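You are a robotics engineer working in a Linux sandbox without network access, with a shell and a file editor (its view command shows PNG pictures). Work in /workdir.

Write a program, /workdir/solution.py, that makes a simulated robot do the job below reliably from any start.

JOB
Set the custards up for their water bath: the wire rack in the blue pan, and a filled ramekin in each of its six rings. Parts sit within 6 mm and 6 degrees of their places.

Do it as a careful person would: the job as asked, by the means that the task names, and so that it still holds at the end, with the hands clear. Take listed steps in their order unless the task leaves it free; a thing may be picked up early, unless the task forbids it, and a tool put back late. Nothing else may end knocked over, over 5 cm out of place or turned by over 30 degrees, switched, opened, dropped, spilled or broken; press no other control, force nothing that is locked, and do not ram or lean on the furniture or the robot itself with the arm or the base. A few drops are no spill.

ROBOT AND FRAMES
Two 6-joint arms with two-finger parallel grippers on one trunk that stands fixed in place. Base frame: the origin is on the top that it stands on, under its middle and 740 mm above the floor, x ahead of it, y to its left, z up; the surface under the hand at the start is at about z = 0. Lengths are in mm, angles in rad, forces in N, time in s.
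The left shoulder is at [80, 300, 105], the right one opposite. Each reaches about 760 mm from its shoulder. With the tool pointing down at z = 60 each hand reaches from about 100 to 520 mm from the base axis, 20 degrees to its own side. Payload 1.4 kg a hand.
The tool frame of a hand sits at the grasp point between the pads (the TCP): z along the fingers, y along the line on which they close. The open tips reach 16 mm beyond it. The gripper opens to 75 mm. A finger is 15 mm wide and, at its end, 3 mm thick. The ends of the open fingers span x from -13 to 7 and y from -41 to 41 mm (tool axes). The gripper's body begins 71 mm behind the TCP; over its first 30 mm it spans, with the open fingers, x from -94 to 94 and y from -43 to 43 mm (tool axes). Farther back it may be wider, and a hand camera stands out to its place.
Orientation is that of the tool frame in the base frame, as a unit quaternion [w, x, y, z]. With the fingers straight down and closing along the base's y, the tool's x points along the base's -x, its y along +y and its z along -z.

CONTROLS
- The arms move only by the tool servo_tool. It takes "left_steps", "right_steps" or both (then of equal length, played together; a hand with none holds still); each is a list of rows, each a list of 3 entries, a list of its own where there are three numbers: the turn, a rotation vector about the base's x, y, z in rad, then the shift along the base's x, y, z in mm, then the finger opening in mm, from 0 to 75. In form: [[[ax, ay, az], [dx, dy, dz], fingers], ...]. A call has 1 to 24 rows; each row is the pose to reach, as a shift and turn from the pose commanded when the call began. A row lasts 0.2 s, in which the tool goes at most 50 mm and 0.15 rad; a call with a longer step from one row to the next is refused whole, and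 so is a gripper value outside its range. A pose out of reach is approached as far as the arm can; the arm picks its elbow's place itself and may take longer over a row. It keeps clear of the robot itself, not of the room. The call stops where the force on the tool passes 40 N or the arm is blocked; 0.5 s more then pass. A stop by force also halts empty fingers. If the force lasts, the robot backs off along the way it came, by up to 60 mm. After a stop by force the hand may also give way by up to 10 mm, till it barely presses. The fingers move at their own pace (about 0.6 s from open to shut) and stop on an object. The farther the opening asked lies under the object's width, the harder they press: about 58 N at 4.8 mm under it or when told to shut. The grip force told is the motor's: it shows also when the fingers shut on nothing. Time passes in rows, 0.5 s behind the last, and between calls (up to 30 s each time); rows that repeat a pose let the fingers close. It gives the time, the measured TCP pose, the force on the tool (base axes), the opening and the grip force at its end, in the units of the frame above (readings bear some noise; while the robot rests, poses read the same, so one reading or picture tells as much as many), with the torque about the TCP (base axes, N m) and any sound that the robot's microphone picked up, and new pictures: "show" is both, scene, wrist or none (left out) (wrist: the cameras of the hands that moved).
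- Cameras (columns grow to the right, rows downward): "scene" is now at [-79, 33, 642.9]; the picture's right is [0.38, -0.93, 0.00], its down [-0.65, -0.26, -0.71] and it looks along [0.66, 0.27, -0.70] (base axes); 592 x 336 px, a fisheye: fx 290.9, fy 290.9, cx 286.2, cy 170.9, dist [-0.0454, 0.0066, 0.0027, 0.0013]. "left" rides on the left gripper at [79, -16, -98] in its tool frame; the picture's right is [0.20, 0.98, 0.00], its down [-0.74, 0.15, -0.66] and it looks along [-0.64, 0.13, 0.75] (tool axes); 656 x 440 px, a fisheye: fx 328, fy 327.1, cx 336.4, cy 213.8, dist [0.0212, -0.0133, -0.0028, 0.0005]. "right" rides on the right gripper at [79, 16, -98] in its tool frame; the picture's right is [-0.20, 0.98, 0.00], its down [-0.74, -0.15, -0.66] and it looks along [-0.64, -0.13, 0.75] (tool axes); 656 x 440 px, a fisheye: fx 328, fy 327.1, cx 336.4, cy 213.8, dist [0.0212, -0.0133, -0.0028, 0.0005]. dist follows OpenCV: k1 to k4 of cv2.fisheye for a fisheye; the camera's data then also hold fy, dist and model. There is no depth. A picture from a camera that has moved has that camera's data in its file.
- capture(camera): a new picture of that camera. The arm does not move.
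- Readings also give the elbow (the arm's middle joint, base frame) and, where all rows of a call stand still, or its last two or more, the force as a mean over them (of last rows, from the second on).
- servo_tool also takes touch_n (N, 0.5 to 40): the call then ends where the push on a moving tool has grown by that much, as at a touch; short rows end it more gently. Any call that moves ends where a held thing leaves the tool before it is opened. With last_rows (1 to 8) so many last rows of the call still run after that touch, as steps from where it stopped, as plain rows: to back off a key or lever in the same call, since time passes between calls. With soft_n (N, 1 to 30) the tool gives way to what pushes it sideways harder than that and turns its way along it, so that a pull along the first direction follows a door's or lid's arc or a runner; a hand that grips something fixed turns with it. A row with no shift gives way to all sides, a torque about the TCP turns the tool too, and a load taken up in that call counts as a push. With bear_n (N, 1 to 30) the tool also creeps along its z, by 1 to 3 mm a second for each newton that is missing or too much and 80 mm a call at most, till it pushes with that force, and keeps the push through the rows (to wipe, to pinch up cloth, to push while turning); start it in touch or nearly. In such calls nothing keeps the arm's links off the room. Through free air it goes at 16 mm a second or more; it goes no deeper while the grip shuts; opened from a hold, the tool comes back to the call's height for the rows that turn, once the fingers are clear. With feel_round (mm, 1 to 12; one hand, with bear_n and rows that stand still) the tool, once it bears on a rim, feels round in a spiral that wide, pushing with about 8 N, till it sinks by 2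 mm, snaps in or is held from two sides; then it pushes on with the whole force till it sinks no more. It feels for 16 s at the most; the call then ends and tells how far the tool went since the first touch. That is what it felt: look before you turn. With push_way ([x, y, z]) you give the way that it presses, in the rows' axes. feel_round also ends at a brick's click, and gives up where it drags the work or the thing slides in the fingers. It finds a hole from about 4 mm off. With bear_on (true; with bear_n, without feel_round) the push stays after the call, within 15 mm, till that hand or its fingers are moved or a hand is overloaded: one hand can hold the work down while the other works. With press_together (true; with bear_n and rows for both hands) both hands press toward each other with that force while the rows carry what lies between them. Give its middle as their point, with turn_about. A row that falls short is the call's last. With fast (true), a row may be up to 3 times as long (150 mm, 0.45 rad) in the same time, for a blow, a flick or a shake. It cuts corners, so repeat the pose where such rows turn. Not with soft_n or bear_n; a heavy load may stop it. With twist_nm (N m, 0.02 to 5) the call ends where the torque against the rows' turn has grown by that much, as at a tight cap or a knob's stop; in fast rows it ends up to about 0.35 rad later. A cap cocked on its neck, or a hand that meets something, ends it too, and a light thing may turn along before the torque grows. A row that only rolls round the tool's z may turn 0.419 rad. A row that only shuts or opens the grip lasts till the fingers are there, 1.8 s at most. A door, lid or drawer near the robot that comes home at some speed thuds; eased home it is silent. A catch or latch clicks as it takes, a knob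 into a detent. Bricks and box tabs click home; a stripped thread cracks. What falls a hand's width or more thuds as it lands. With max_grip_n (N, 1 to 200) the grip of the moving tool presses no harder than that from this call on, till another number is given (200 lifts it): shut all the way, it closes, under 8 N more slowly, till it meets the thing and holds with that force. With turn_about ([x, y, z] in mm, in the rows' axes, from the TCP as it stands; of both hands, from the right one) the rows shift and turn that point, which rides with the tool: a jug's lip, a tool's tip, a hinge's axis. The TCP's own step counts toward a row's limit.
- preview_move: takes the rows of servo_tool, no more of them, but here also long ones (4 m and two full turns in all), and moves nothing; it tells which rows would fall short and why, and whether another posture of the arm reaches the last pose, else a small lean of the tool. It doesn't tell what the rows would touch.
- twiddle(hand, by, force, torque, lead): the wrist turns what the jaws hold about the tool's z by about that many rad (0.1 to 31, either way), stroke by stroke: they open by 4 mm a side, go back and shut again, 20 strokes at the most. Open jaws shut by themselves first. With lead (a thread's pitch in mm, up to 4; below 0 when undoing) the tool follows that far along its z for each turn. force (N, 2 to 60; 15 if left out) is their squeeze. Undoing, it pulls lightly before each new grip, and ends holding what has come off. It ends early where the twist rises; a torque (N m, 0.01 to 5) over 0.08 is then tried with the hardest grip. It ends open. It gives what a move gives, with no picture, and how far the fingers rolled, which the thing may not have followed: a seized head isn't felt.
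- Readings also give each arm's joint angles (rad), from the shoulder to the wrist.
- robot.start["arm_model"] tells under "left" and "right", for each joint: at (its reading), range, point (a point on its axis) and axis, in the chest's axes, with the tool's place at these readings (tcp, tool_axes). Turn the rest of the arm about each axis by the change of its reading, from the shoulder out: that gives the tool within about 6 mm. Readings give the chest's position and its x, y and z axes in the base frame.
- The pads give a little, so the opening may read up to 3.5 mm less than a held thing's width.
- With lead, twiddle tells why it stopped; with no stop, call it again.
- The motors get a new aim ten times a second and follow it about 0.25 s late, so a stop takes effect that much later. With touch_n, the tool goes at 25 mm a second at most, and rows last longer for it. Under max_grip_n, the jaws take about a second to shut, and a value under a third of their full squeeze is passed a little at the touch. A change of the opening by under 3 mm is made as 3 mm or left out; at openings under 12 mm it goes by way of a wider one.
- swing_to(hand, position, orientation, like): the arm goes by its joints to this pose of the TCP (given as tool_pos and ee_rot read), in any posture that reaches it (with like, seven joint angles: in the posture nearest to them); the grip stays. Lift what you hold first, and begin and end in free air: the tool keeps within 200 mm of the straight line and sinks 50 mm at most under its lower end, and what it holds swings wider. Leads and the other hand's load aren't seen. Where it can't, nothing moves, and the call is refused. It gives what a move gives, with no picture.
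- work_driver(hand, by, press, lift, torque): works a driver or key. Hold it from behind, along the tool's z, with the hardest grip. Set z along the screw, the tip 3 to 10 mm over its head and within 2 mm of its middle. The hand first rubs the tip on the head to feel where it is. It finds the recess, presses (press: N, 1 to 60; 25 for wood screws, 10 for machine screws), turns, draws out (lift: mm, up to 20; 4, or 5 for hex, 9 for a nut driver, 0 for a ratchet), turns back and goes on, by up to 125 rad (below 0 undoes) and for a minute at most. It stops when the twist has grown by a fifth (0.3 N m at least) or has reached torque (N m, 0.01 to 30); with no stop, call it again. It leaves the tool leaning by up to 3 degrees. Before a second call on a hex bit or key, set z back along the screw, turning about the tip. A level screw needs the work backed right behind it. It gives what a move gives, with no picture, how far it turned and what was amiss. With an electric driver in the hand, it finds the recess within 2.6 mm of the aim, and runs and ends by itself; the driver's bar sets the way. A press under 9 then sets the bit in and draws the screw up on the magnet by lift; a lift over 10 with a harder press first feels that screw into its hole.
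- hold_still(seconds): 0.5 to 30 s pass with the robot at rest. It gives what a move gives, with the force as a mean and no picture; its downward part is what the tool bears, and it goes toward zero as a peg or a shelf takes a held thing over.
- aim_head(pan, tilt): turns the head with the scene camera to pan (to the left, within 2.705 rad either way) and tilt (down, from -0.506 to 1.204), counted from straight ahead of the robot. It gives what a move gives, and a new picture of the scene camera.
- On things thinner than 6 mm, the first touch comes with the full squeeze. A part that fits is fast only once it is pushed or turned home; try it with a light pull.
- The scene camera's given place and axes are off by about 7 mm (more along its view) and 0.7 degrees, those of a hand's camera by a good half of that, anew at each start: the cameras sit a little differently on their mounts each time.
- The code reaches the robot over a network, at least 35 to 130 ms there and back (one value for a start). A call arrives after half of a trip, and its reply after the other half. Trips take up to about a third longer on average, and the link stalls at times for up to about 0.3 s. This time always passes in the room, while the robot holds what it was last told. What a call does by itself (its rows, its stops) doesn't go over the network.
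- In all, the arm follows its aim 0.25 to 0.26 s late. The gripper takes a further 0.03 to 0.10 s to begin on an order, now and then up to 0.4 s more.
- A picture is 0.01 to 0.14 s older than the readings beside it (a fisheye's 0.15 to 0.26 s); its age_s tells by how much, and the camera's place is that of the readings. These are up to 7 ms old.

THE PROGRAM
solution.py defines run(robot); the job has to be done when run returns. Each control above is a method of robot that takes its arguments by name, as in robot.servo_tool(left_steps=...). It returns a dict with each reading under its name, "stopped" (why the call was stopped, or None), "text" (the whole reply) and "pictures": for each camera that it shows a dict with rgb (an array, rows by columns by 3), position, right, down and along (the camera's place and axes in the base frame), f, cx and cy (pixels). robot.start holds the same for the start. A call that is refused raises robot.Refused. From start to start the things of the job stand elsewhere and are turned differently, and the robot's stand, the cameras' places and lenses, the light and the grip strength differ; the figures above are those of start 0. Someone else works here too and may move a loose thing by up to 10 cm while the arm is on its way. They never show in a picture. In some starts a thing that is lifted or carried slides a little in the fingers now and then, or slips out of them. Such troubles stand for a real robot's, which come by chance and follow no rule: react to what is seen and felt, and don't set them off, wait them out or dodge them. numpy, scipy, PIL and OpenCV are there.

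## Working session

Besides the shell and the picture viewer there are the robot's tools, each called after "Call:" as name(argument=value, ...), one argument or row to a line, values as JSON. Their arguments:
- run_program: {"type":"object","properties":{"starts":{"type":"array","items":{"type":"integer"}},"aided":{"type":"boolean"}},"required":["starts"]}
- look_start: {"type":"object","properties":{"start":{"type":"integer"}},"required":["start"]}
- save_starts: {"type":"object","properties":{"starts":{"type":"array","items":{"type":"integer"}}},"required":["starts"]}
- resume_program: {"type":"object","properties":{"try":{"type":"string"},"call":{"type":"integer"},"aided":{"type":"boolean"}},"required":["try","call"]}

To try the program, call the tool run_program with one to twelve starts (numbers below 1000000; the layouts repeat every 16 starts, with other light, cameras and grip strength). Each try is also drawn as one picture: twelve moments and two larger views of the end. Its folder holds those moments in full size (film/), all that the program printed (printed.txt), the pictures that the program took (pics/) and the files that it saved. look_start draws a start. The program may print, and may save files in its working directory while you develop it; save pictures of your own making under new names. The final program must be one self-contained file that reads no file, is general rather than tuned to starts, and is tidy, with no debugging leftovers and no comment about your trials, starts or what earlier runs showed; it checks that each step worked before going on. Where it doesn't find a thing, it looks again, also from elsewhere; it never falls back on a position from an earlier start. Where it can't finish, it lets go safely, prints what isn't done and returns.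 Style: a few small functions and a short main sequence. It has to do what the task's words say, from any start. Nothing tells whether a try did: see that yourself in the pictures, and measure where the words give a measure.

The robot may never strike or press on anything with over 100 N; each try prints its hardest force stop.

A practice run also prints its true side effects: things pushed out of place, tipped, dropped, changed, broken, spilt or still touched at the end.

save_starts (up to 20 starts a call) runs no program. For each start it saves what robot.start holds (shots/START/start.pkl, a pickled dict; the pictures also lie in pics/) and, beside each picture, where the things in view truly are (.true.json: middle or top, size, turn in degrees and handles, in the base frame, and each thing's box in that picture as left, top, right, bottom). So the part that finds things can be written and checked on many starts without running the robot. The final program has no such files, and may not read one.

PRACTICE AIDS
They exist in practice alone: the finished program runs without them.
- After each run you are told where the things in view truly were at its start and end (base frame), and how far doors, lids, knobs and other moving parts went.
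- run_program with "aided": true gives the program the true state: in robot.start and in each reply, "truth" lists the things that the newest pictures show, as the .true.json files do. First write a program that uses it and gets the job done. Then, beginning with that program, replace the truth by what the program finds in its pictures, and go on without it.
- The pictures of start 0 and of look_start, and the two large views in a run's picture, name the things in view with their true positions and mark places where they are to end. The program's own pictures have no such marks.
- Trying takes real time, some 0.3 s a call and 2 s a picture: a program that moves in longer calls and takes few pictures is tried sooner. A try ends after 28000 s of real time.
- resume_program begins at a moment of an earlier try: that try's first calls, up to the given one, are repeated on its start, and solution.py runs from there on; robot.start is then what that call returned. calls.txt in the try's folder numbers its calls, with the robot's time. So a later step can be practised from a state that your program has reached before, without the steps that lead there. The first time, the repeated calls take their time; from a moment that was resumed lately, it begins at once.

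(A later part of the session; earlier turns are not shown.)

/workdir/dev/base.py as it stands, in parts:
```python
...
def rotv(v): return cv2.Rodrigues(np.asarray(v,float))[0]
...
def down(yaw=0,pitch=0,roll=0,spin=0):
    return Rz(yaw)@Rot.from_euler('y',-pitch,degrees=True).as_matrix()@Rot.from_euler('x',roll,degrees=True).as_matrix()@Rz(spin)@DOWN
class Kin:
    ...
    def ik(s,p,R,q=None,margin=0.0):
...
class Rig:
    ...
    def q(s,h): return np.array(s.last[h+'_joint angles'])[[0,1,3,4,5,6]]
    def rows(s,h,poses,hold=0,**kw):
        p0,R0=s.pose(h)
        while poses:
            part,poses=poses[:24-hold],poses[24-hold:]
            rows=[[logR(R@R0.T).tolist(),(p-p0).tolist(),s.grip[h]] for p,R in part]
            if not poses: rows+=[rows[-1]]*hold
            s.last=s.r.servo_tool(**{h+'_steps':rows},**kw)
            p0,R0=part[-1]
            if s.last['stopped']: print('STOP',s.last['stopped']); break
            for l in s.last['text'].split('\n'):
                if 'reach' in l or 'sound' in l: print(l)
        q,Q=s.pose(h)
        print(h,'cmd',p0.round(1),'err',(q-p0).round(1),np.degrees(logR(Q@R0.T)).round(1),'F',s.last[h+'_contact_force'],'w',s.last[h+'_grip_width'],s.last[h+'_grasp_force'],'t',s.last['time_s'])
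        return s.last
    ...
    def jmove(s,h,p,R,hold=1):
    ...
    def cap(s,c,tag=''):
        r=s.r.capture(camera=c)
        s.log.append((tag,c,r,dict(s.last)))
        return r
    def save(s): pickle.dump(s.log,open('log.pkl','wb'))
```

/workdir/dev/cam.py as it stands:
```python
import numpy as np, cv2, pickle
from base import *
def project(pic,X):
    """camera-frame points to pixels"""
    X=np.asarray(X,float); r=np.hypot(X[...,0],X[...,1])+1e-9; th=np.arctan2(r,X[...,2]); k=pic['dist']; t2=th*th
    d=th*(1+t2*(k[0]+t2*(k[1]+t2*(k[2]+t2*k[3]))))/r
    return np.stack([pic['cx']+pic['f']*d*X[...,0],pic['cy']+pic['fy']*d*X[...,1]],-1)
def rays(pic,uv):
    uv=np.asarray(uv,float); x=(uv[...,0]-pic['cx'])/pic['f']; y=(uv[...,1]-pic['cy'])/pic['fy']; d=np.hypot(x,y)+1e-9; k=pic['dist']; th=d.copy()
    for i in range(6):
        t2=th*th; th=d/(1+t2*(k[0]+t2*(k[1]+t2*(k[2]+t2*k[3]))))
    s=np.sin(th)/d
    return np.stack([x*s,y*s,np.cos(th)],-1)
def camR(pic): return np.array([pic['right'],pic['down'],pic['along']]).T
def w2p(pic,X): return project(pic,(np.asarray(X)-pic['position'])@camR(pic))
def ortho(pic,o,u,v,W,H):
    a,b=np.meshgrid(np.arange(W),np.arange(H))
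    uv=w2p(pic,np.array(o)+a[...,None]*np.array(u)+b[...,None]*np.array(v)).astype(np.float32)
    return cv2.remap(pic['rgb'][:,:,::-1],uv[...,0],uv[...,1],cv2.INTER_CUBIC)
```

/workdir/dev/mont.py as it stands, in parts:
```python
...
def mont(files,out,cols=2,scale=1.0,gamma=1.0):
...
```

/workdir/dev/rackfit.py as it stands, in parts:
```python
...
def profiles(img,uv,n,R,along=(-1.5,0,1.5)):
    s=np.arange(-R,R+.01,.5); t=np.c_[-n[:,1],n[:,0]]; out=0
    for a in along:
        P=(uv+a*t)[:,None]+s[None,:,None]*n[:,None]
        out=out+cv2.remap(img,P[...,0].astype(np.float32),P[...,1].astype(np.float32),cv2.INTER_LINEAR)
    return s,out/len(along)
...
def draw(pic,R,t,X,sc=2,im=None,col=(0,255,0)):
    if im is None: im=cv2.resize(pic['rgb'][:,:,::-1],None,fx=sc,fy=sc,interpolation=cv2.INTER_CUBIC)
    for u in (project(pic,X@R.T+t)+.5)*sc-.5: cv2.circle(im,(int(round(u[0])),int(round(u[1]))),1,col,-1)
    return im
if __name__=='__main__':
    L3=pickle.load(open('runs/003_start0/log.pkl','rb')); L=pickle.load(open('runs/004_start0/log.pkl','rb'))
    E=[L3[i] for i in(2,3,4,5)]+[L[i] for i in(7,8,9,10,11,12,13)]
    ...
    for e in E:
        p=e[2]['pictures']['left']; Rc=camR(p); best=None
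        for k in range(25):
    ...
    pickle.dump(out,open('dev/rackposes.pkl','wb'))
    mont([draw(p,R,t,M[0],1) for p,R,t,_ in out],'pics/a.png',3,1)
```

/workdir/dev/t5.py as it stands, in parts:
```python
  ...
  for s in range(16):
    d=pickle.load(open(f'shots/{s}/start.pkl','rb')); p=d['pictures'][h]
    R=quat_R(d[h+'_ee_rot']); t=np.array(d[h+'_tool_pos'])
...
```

```bash
cd /workdir && cat > dev/fingerfit.py <<'E'
import sys; sys.path.insert(0,'dev')
from cam import *; from mont import *
from rackfit import profiles, draw
from scipy.optimize import least_squares
from scipy.sparse import lil_matrix
def nominal(h):
    s=1 if h=='left' else -1
    R=np.array([[s*.2035,-.738,-.643],[.979,s*.154,s*.134],[0,-.657,.754]]); R=Rot.from_matrix(R).as_matrix()
    return R,np.array([78.3,-s*16.7,-97.9])
# outer polyline (x,d,z)*4, inner: tip x, far x at z=-10, z=-45
F0=np.array([5.3,1.9,16, 9,6.3,-9, 14,15,-25, 20,24,-41, -5.3,-20,-45.])
def fmodel(F,w):
    O=F[:12].reshape(4,3); I=np.array([[F[0],0,16],[F[12],0,16],[F[13],0,-10],[F[14],0,-42]])
    X=[];T=[];sg=[]
    for s in(-1,1):
        for P,ns,side in((O,(10,7,7),1),(I,(4,9,9),-1)):
            for a,b,n in zip(P,P[1:],ns):
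                t=(np.arange(n)+.5)/n
                X.append((a+t[:,None]*(b-a))*[1,s,1]+[0,s*w/2,0]); T.append(np.tile((b-a)*[1,s,1]/np.linalg.norm(b-a),(n,1))); sg+=[s*side]*n
        X.append([[F[0],s*(w/2+1),16]]);T.append([[0,s,0]]);sg+=[s]
    return np.vstack(X),np.vstack(T),np.array(sg)
def edge(pic,img,R,t,M,reach):
    X,T,sg=M; Xc=(X-t)@R; uv=project(pic,Xc); d=project(pic,Xc+T@R)-uv; d/=np.linalg.norm(d,axis=1)[:,None]; n=np.c_[d[:,1],-d[:,0]]*sg[:,None]
    s,P=profiles(img,uv,n,reach+1.5)
    D=P[:,6:]-P[:,:-6]; D2=P[:,4:-2]-P[:,2:-4]
    resp=np.linalg.norm(D+D2,axis=2)/2*np.where(D.sum(2)>0,1,.5)
    return uv,n,s[3:-3],resp
def match(pic,img,R,t,M,sig):
    uv,n,s,resp=edge(pic,img,R,t,M,int(2*sig+1))
    j=np.argmax(resp*np.exp(-.5*(s/sig)**2),1); j=np.clip(j,1,len(s)-2); ar=np.arange(len(j)); v=resp[ar,j]
    a,b=resp[ar,j-1],resp[ar,j+1]; sub=np.clip(.5*(a-b)/np.minimum(a+b-2*v,-1e-6),-1,1)*.5
    return uv+(s[j]+sub)[:,None]*n,n,np.clip((v-0.1)/0.4,0,1)
def fit(pic,img,R,t,M,sigs=(10,6,4,3,2,2)):
    for sig in sigs:
        tg,n,w=match(pic,img,R,t,M,sig)
        f=lambda x:np.sqrt(w)*((project(pic,(M[0]-t-x)@R)-tg)*n).sum(1)
        x=least_squares(f,np.zeros(3),loss='cauchy',f_scale=sig/3,max_nfev=8).x; t=t+x
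    return t,(w*np.exp(-.5*(f(x)/1.5)**2)).sum()
def lg(p): return np.log(p['rgb'].astype(np.float32)+12)
if __name__=='__main__':
    L=pickle.load(open('runs/004_start0/log.pkl','rb'))
    D=[]
    for s in range(16):
        d=pickle.load(open(f'shots/{s}/start.pkl','rb'))
        for k,h in enumerate(('left','right')): D.append((2*s+k,h,d['pictures'][h],75))
    for i in (1,7,10,15,16,17,21,24,25,26,27):
        tag,c,r,st=L[i]; D.append((int(c=='right'),c,r['pictures'][c],st[c+'_grip_width']))
    # seed model from hand-picked outline
    p=L[0][2]['pictures']['left']; Rm,tm=nominal('left'); tm=tm+[-7.1,1,18.9]
    cv=lambda u:(np.array(u)+.5)/3-.5+[40,140]
    pl=[(580,70),(467,210),(300,362),(135,522)]; pr=[(1212,178),(1305,335),(1405,465),(1500,590)]
    F=F0.copy()
    def dist(P,s,poly):
        u=project(p,(P*[1,s,1]+[0,s*37.5,0]-tm)@Rm); return u
    imgs=[lg(d[2]) for d in D]
    F[3:6]=[6.7,6.3,-11.3]; F[6:9]=[12,14,-25]; F[9:12]=[17,22,-38]
    mont([draw(p,Rm.T,-Rm.T@tm,fmodel(F,75)[0])],'pics/a.png',1)
    for sig in (14,12,10,8,6,4,3,2,2):
        idx=[i for i,d in enumerate(D) if d[0]==0]
        ms=[match(D[i][2],imgs[i],Rm,tm,fmodel(F,D[i][3]),sig) for i in idx]
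        def f(x):
            r=[np.sqrt(w)*((project(p,(fmodel(F+x[3:],D[i][3])[0]-tm-x[:3])@Rm)-tg)*n).sum(1) for i,(tg,n,w) in zip(idx,ms)]
            G=F+x[3:]
            return np.concatenate(r+[.3*x,10*np.array([G[2]-16,G[0]+G[12],G[8]+25,G[11]+38])])
        x=least_squares(f,np.zeros(18),loss='soft_l1',f_scale=1,max_nfev=15).x; F=F+x[3:]; tm=tm+x[:3]
        print(F.round(1),(tm-nominal('left')[1]).round(1))
    mont([draw(D[i][2],Rm.T,-Rm.T@tm,fmodel(F,D[i][3])[0],2)[260:,60:1250] for i in idx[1:5]+idx[-1:]],'pics/a.png',2,.8)
    C={}
    for i,d in enumerate(D[:32]):
        R,t=nominal(d[1]); M=fmodel(F,75)
        t1,sc=max((fit(d[2],imgs[i],R,t+a*R[:,2]+[0,0,4],M) for a in(-12,-4,4,12)),key=lambda r:r[1])
        C[i]=[R,t1]; print(i//2,d[1],round(sc),(t1-t).round(1),((t1-t)@R).round(1))
    pickle.dump((F,C),open('dev/fing.pkl','wb'))
E
time python3 dev/fingerfit.py
```

```text
[  6.1   2.6  16.    7.4   6.6 -11.7   3.9  16.2 -25.   15.2  26.6 -38.
  -6.1 -25.5 -47.1] [-6.1  1.  17.6]
[  6.3   2.6  16.    7.    7.2 -11.9   5.7  15.8 -28.9  10.5  36.4 -38.
  -6.3 -26.1 -47.3] [-6.   0.9 18.1]
[  6.4   2.6  16.    7.2   7.1 -11.6   6.2  15.9 -30.6 -10.5 104.9 -38.
  -6.4 -25.8 -47.3] [-6.   0.9 18.1]
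[  6.4   2.6  16.    7.1   7.  -11.2   6.3  16.4 -32.5  -6.5 105.3 -38.
  -6.4 -25.9 -47.3] [-6.   0.9 18.1]
[  6.4   2.6  16.    7.1   7.1 -11.4   6.5  16.6 -33.2  -4.9 105.7 -38.
  -6.4 -25.9 -47.2] [-6.   0.9 18.1]
[  6.4   2.6  16.    7.1   7.1 -11.2   6.7  16.2 -32.4  -8.6 105.4 -38.
  -6.4 -25.9 -47.2] [-6.   0.9 18.2]
[  6.4   2.6  16.    7.1   7.  -11.    6.7  16.1 -32.3  -8.5 105.4 -38.
  -6.4 -25.8 -47.1] [-5.9  0.9 18.1]
[  6.4   2.6  16.    7.1   7.  -10.8   6.7  16.1 -32.4  -7.9 105.4 -38.
  -6.4 -25.8 -47.1] [-5.9  0.9 18.1]
[  6.4   2.6  16.    7.1   7.  -10.9   6.6  16.2 -32.6  -7.3 105.5 -38.
  -6.4 -25.8 -47.1] [-5.9  0.9 18.1]
0 left 55 [-5.8  0.9 17.8] [-0.3 -7.2 17.3]
0 right 62 [0.9 1.4 3.1] [ 1.2 -2.9  1.5]
1 left 56 [-1.4 -0.4  9.7] [-0.7 -5.4  8.2]
1 right 59 [-3.1 -0.5  5.8] [ 0.1 -1.4  6.4]
2 left 51 [-1.9  0.8  1.3] [0.4 0.7 2.3]
2 right 70 [ 3.4 -2.3  2. ] [-2.9 -3.5 -0.4]
3 left 61 [-0.1  2.6  1.7] [ 2.5 -0.6  1.7]
3 right 63 [-1.  -3.7  4.7] [-3.4 -1.8  4.7]
4 left 54 [-0.8 -0.7 -4.6] [-0.8  3.5 -3. ]
4 right 63 [ 4.5 -2.2 -1.9] [-3.1 -1.8 -4.1]
5 left 55 [-1.7  3.1  4.1] [ 2.7 -0.9  4.6]
5 right 67 [-1.2 -2.6  2.6] [-2.3 -0.4  3.1]
6 left 53 [-1.7 -0.8  0.3] [-1.2  1.   1.2]
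6 right 71 [-1.4 -1.3 10. ] [-0.9 -5.3  8.6]
7 left 69 [ 0.2 -2.3  5.9] [-2.2 -4.4  4. ]
7 right 69 [-0.1  2.1  1.6] [ 2.1 -1.3  1. ]
8 left 61 [ 0.9 -1.8  5.3] [-1.5 -4.4  3.2]
8 right 71 [ 6.5 -4.4 -1.8] [-5.6 -3.  -5. ]
9 left 45 [ 7.1 -4.1 -2. ] [-2.5 -4.6 -6.6]
9 right 70 [2.1 1.7 0.1] [ 1.2 -1.8 -1.5]
10 left 60 [ 4.9  0.3 -3.7] [ 1.3 -1.1 -5.9]
10 right 68 [ 5.5  3.4 -1. ] [ 2.2 -3.9 -4.7]
11 left 62 [-2.9  2.8  6.6] [ 2.2 -1.8  7.2]
11 right 73 [ 4.  -0.   4.1] [-0.8 -5.6  0.5]
12 left 51 [-1.1  0.2  4.9] [ 0.  -2.4  4.4]
12 right 68 [-0.4  1.5 -1.6] [ 1.6  1.2 -1.2]
13 left 46 [-1.8 -1.2 -3.1] [-1.6  3.2 -1.3]
13 right 62 [ 1.1 -2.   1.2] [-2.2 -1.3  0.5]
14 left 44 [ 3.9  0.8 -2.5] [ 1.6 -1.1 -4.3]
14 right 68 [ 5.   1.4 -3.9] [ 0.3 -1.4 -6.4]
15 left 44 [-1.3 -3.   1.4] [-3.2 -0.4  1.5]
15 right 63 [-5.7 -3.   3.9] [-1.8  2.1  7. ]
real	0m5.468s
user	0m7.580s
sys	0m0.321s
```

View /workdir/pics/a.png

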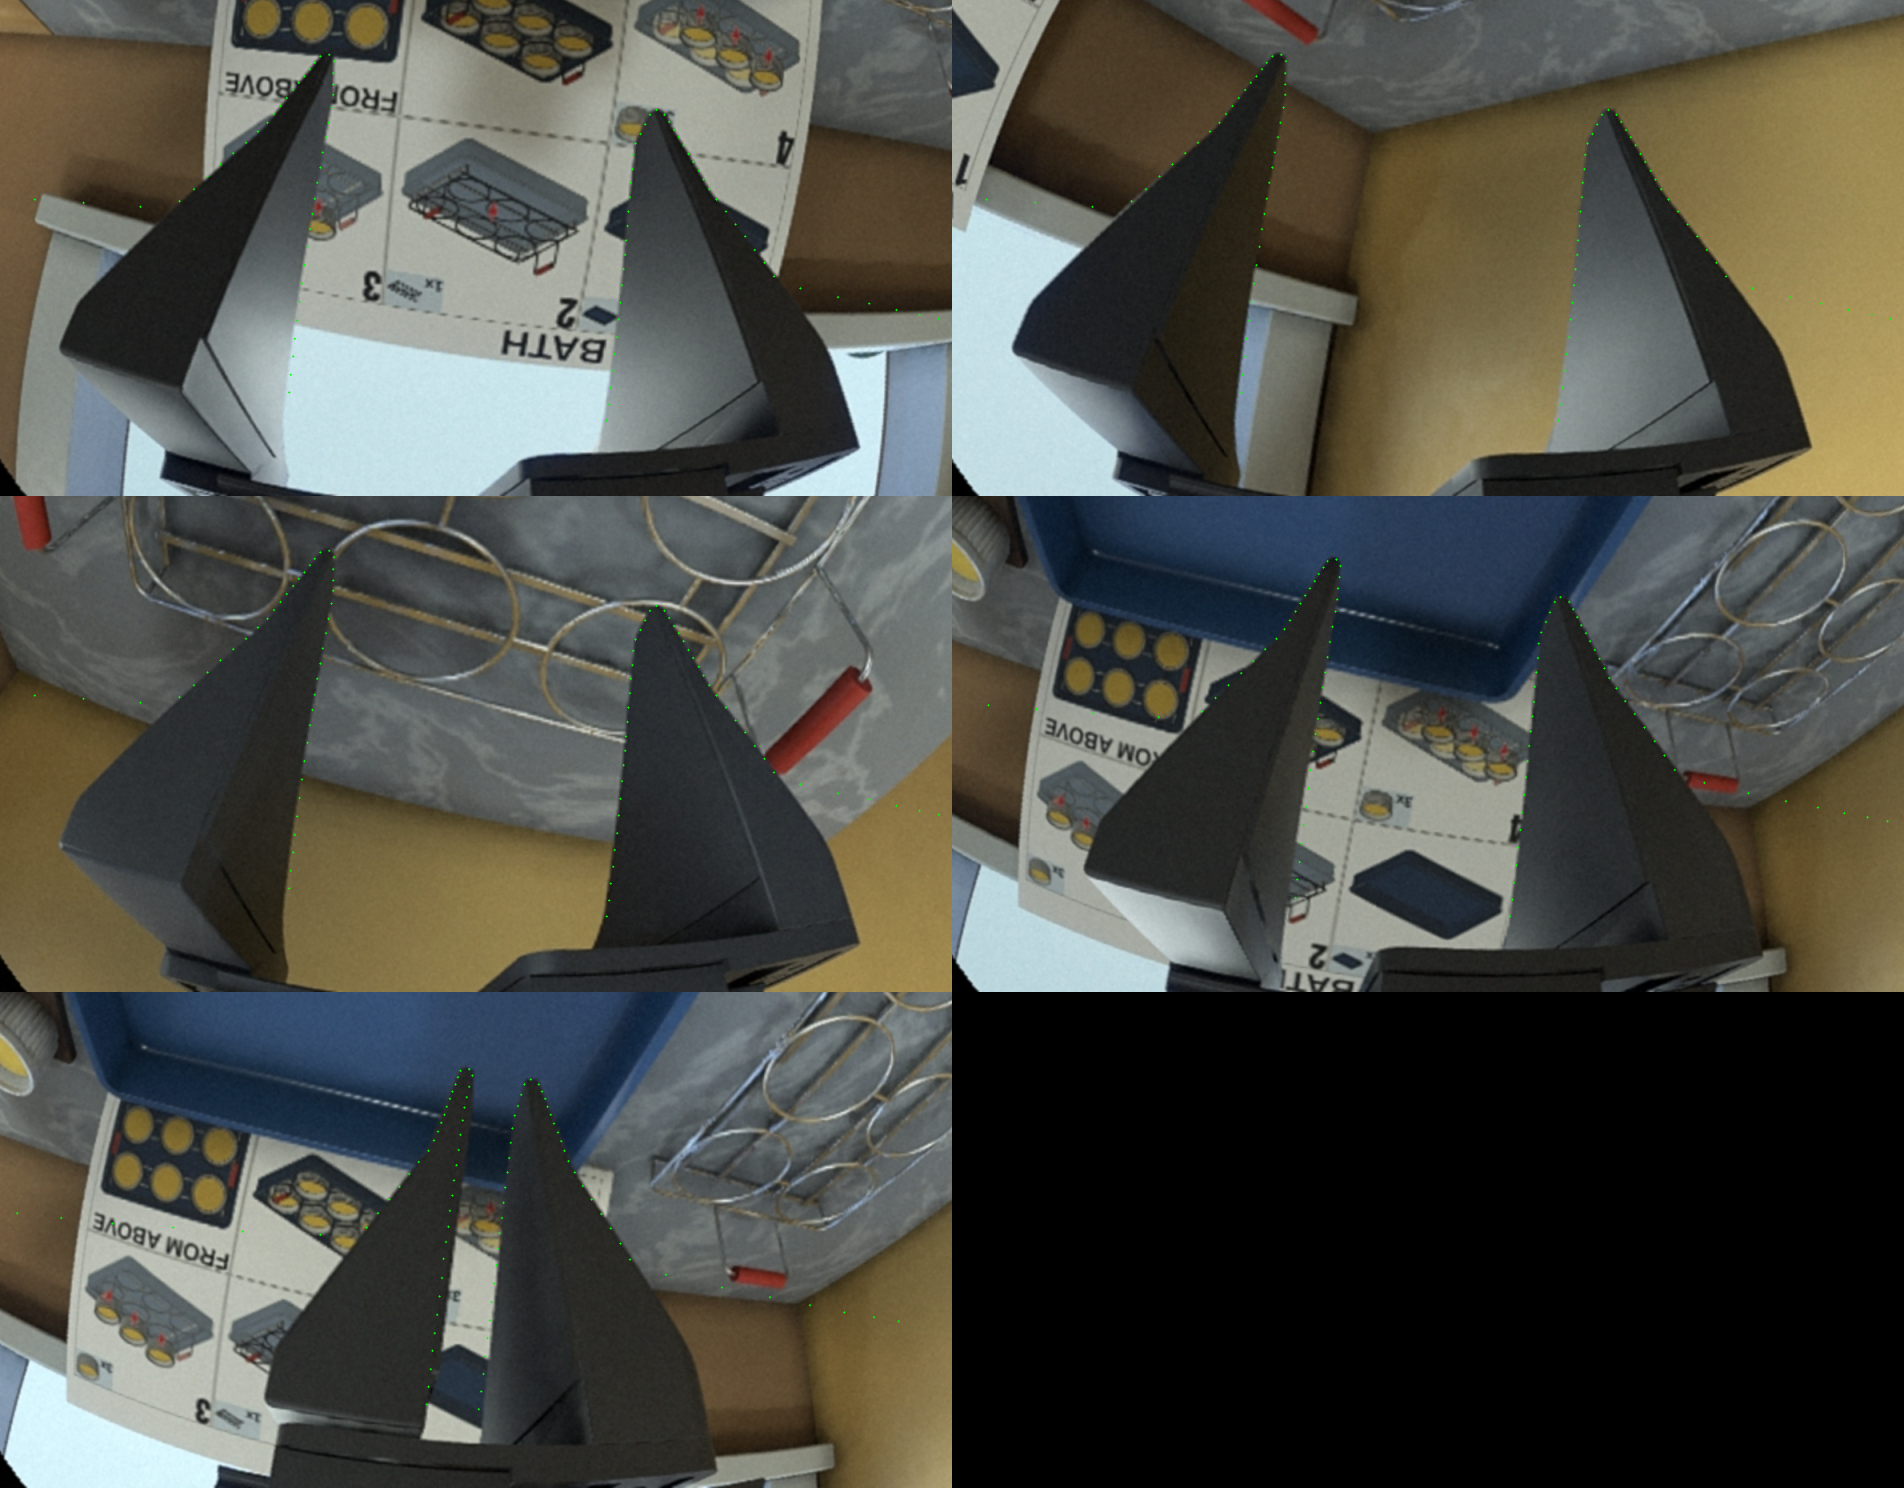

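```bash
cd /workdir && cat > dev/t7.py <<'E'
import sys; sys.path.insert(0,'dev')
import fingerfit as ff
from fingerfit import *
_,C=pickle.load(open('dev/fing.pkl','rb'))
F=np.array([6.9,2.6,16, 7.1,7,-10.9, 6.6,19.3,-40, -6.4,-25.8,-47.1])
def fmodel(F,w):
    O=F[:9].reshape(3,3); I=np.array([[F[0],0,16],[F[9],0,16],[F[10],0,-10],[F[11],0,-42]])
    X=[];T=[];sg=[]
    for s in(-1,1):
        for P,ns,side in((O,(12,12),1),(I,(4,10,10),-1)):
            for a,b,n in zip(P,P[1:],ns):
                t=(np.arange(n)+.5)/n
                X.append((a+t[:,None]*(b-a))*[1,s,1]+[0,s*w/2,0]); T.append(np.tile((b-a)*[1,s,1]/np.linalg.norm(b-a),(n,1))); sg+=[s*side]*n
        X.append([[F[0],s*(w/2+1.3),16]]);T.append([[0,s,0]]);sg+=[s]
    return np.vstack(X),np.vstack(T),np.array(sg)
L=pickle.load(open('runs/004_start0/log.pkl','rb')); D=[]
for s in range(16):
    d=pickle.load(open(f'shots/{s}/start.pkl','rb'))
    for k,h in enumerate(('left','right')): D.append((2*s+k,h,d['pictures'][h],75))
for i in (1,7,10,15,16,17,21,24,25,26,27):
    tag,c,r,st=L[i]; D.append((int(c=='right'),c,r['pictures'][c],st[c+'_grip_width']))
imgs=[lg(d[2]) for d in D]
Y=np.array([np.r_[0,0,0,C[i][1]] for i in range(32)])
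for sig in (4,3,2,2):
    ms=[match(d[2],im,C[d[0]][0]@rotv(Y[d[0],:3]/57.3),Y[d[0],3:],fmodel(F,d[3]),sig) for d,im in zip(D,imgs)]
    def f(x):
        G=x[:12]; y=x[12:].reshape(-1,6); Ms={w:fmodel(G,w)[0] for w in set(d[3] for d in D)}
        r=[np.sqrt(w)*((project(d[2],(Ms[d[3]]-y[d[0],3:])@C[d[0]][0]@rotv(y[d[0],:3]/57.3))-tg)*n).sum(1) for d,(tg,n,w) in zip(D,ms)]
        return np.concatenate(r+[y[:,:3].ravel()/.4*.8,30*np.array([G[2]-16,G[0]-7,G[8]+40])])
    x=least_squares(f,np.r_[F,Y.ravel()],loss='soft_l1',f_scale=.7,max_nfev=8).x; F=x[:12]; Y=x[12:].reshape(-1,6)
    print(F.round(2),np.median(np.abs(f(x))))
off=np.array([Y[i,3:]-nominal(D[i][1])[1] for i in range(32)]); print('mean',off.mean(0),'sd',off.std(0),'rot',Y[:,:3].mean(0),Y[:,:3].std(0))
for i in list(range(0,18))+list(range(19,28)):
    tag,c,r,st=L[i]; p=r['pictures'][c]; R,t=nominal(c); M=fmodel(F,st[c+'_grip_width'])
    t1,sc=max((fit(p,lg(p),R,t+a*R[:,2]+[0,0,4],M) for a in(-12,-4,4,12)),key=lambda r:r[1])
    print(i,c,st[c+'_grip_width'],round(sc),(t1-t).round(1))
E
time python3 dev/t7.py
```

```text
[  7.81   2.44  16.     8.81   6.81 -12.03   9.32  18.05 -40.    -4.73
 -23.78 -45.  ] 0.28230506178711084
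[  7.14   2.47  16.     8.31   6.84 -12.26   8.79  18.04 -40.    -5.1
 -24.15 -45.29] 0.27035760561648625
[  7.02   2.53  16.     8.29   6.83 -12.24   8.75  18.03 -40.    -5.11
 -24.17 -45.33] 0.2678814887225596
[  7.     2.52  16.     8.16   6.84 -12.22   8.53  18.07 -40.    -5.14
 -24.34 -45.62] 0.262521845399012
mean [ 1.04029213 -0.59622782  1.99458568] sd [3.20244628 2.20861942 4.63145775] rot [-0.03346389  0.08440154 -0.00362905] [0.20172283 0.31718994 0.38358882]
0 left 75.0 76 [-5.1  1.  17.8]
1 left 75.0 74 [-5.   0.9 17.6]
2 left 75.0 71 [-5.1  1.  17.5]
3 left 75.0 65 [-5.2  1.  17.5]
4 left 75.0 67 [-4.9  1.  17.3]
5 left 75.0 53 [-5.2  1.  17.4]
6 left 75.0 80 [-5.2  0.9 17.8]
7 left 75.0 72 [-5.1  0.9 17.7]
8 left 75.0 69 [-5.1  0.9 17.5]
9 left 75.0 88 [-5.1  0.9 17.5]
10 left 75.0 79 [-5.1  1.  17.4]
11 left 75.0 86 [-5.1  0.9 17.5]
12 left 75.0 81 [-5.1  1.  17.4]
13 left 75.0 88 [-5.   0.9 17.4]
14 left 75.0 68 [-5.1  0.9 17.6]
15 left 49.9 70 [-5.4  1.  17.7]
16 left 25.1 66 [-6.3  1.2 18.9]
17 left 12.1 50 [-5.8  1.  17.4]
19 right 75.0 87 [1.6 1.3 2.9]
20 right 75.0 81 [1.6 1.3 2.9]
21 right 75.0 74 [1.4 1.2 3.3]
22 right 75.0 60 [1.6 1.3 2.6]
23 right 75.0 70 [1.8 1.3 2.6]
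24 right 75.0 71 [1.7 1.4 2.7]
25 right 49.9 59 [0.7 1.1 4.1]
26 right 25.1 43 [-0.2  0.9  5.1]
27 right 12.1 41 [ 10.    5.  -16.4]
real	0m13.309s
user	0m16.697s
sys	0m0.448s
```

```bash
cd /workdir && cat > dev/ramfit.py <<'E'
import sys; sys.path.insert(0,'dev')
from cam import *; from mont import *
from rackfit import profiles, draw
from scipy.optimize import least_squares
L3=pickle.load(open('runs/003_start0/log.pkl','rb')); L=pickle.load(open('runs/004_start0/log.pkl','rb'))
# hand-picked points in the 3x crops (scaled .9): outer rim, rim centre line, custard edge, foot edge
def cv(P,u,v,col,row): return (np.array(P,float)-[594*col,594*row]+.5)/2.7-.5+[u-110,v-110]
V=[(L3[7],dict(rim=cv([(297,92),(178,128),(95,205),(68,305),(110,425),(200,494),(300,514),(410,488),(490,415),(524,310),(490,190),(410,118)],336,100,0,0),
   cus=cv([(297,122),(200,152),(135,220),(119,285),(150,380),(220,437),(298,452),(385,430),(452,365),(476,290),(450,200),(380,140)],336,100,0,0),foot=np.zeros((0,2)))),
 (L[24],dict(rim=cv([(930,239),(840,256),(765,310),(730,380),(770,444),(830,463),(930,457),(1020,406),(1068,325),(1030,264)],436,100,1,0),
   cus=cv([(752,355),(790,397),(860,412),(940,397),(1000,352),(1024,295)],436,100,1,0),foot=cv([(740,200),(790,152),(870,129),(940,142),(985,180)],436,100,1,0))),
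 (L[21],dict(rim=cv([(875,801),(780,818),(715,870),(694,935),(730,1015),(800,1062),(880,1075),(980,1056),(1045,1005),(1068,940),(1035,865),(960,815)],330,200,1,1),
   cus=cv([(736,900),(760,965),(815,1006),(885,1019),(960,1003),(1015,958),(1032,905)],330,200,1,1),foot=cv([(770,760),(820,723),(885,711),(950,726),(1000,765)],330,200,1,1))),
 (L[29],dict(rim=cv([(255,712),(170,748),(121,855),(160,975),(230,1040),(310,1060),(385,1020),(418,930),(395,825),(335,746)],140,85,0,1),
   cus=cv([(262,727),(200,770),(174,850),(200,940),(255,995),(320,1008),(380,985)],140,85,0,1),foot=cv([(350,688),(410,708),(460,765),(484,845),(468,915)],140,85,0,1)))]
def hit(d,c,n,z,r):
    c=c+n*z; P=d*((c@n)/(d@n))[:,None]; return np.linalg.norm(P-c,axis=1)-r
def f(x):
    rc,zc,rf=x[:3]; r=[]
    for i,(e,o) in enumerate(V):
        p=e[2]['pictures'][e[1]]; y=x[3+5*i:][:5]; n=camR(p).T@np.array([y[3],y[4],1]); n/=np.linalg.norm(n)
        r+= [hit(rays(p,o['rim']),y[:3],n,0,42.2),hit(rays(p,o['cus']),y[:3],n,zc,rc),hit(rays(p,o['foot']),y[:3],n,-46,rf)]
    return np.concatenate(r)
x0=[37,-18,37]
for e,o in V:
    p=e[2]['pictures'][e[1]]; d=rays(p,o['rim']).mean(0); x0+=list(d*170)+[0,0]
s=least_squares(f,x0,loss='soft_l1',f_scale=.5); print(s.x[:3].round(2)); print(s.x[3:].reshape(-1,5).round(3)); print(s.fun.round(1))
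E
python3 dev/ramfit.py
```

```text
[ 35.27 -13.43  37.95]
[[-6.50000e-02 -5.16940e+01  1.56411e+02 -7.00000e-03  1.80000e-02]
 [ 6.73010e+01 -5.73040e+01  2.01736e+02  1.40000e-02 -2.80000e-02]
 [-6.63700e+00  6.31300e+00  1.99952e+02  3.00000e-03 -7.00000e-03]
 [-1.24922e+02 -7.44500e+01  1.56320e+02 -2.00000e-02 -5.80000e-02]]
[ 0.2 -0.4  0.3  0.3  0.1  0.   0.1  0.5 -0.1 -0.3 -0.   0.3 -0.1 -0.5
 -0.1 -0.1 -0.3  0.  -0.2 -0.2 -0.4  0.1  0.2  0.1 -0.2  0.5 -0.6  0.
 -0.1 -0.3  0.7 -1.5  0.3 -0.2  0.4  0.  -0.2  0.6 -0.4  0.2 -0.2  0.3
  0.1 -0.2  0.1 -0.3  0.3  0.2  0.1 -0.   0.8 -0.   0.1 -0.   0.3 -0.1
 -0.1 -0.5 -0.6  0.1 -0.1 -0.3 -0.1  0.4 -0.2  0.2  0.2 -0.2 -0.8  0.2
 -1.3 -0.1 -1.3 -0.8  0.1 -0.   0.2 -0.2 -0.   1.1  0.1  0.3  0.5  1.
 -0.1  0.2  1.1 -0.1 -1.2 -0.1  1.2]
```

```bash
cd /workdir && cat dev/base.py > solution.py; cat >> solution.py <<'E'
def run(robot):
    g=Rig(robot)
    T=robot.start['truth']
    r=robot.aim_head(pan=0.15,tilt=0.95); g.cap('scene','s'); T={(t['name'],tuple(t['centre'])):t for t in T+r['truth']}.values()
    pan=[t for t in T if 'pan' in t['name']][0]['centre']; rack=[t for t in T if 'rack' in t['name']][0]['centre']
    rams=[t['centre'] for t in T if t['name']=='filled ramekin']
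    def v(h,p,yaw,pitch,tag,spin=0):
        b=np.array([60,300 if h=='left' else -300]); az=np.degrees(np.arctan2(p[1]-b[1],p[0]-b[0]))
        for lean in range(0,45,3):
            R=rotv(np.radians(lean)*np.array([np.sin(np.radians(az)),-np.cos(np.radians(az)),0]))@down(az+spin if yaw is None else yaw,pitch)
            if g.K[h].ik(np.array(p,float),R,g.q(h),0.07)[1]<1: break
        else: return
        g.jmove(h,p,R); g.cap(h,tag)
    v('left',[pan[0]-80,pan[1],165],0,0,'pan')
    v('left',[pan[0]-40,pan[1],140],0,0,'pan')
    v('left',[pan[0],pan[1],110],-90,15,'pan')
    v('left',[pan[0],pan[1]+60,120],-90,0,'pan')
    v('left',[pan[0]+50,pan[1]-70,120],0,10,'pan')
    v('left',[pan[0]-50,pan[1]+70,120],0,10,'pan')
    v('left',[rack[0],rack[1]-60,150],90,0,'rack')
    v('left',[rack[0]-40,rack[1],140],0,0,'rack')
    v('left',[rack[0],rack[1],125],0,15,'rack')
    v('left',[rack[0],rack[1],70],0,15,'rack')
    v('left',[rack[0],rack[1],125],0,15,'rack')
    v('left',[300,300,160],0,0,'pan')
    for h,b in(('left',[60,300]),('right',[60,-300])):
        for c in sorted(rams,key=lambda c:np.arctan2(c[1]-b[1],c[0]-b[0])):
            d=np.array(c[:2])-b
            if np.linalg.norm(d)>(500 if h=='left' else 600): continue
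            e=d/np.linalg.norm(d); side=np.array([-e[1],e[0]])*42*np.random.choice([-1,1])
            v(h,[*(c[:2]+side-30*e),150],None,0,'ram')
            v(h,[*(c[:2]+side),c[2]+75],None,15,'ram')
        g.jmove(h,[300,b[1]*1.2,160],down(0,10))
    g.cap('scene','s')
    g.save()
E
```

```text
(no output)
```

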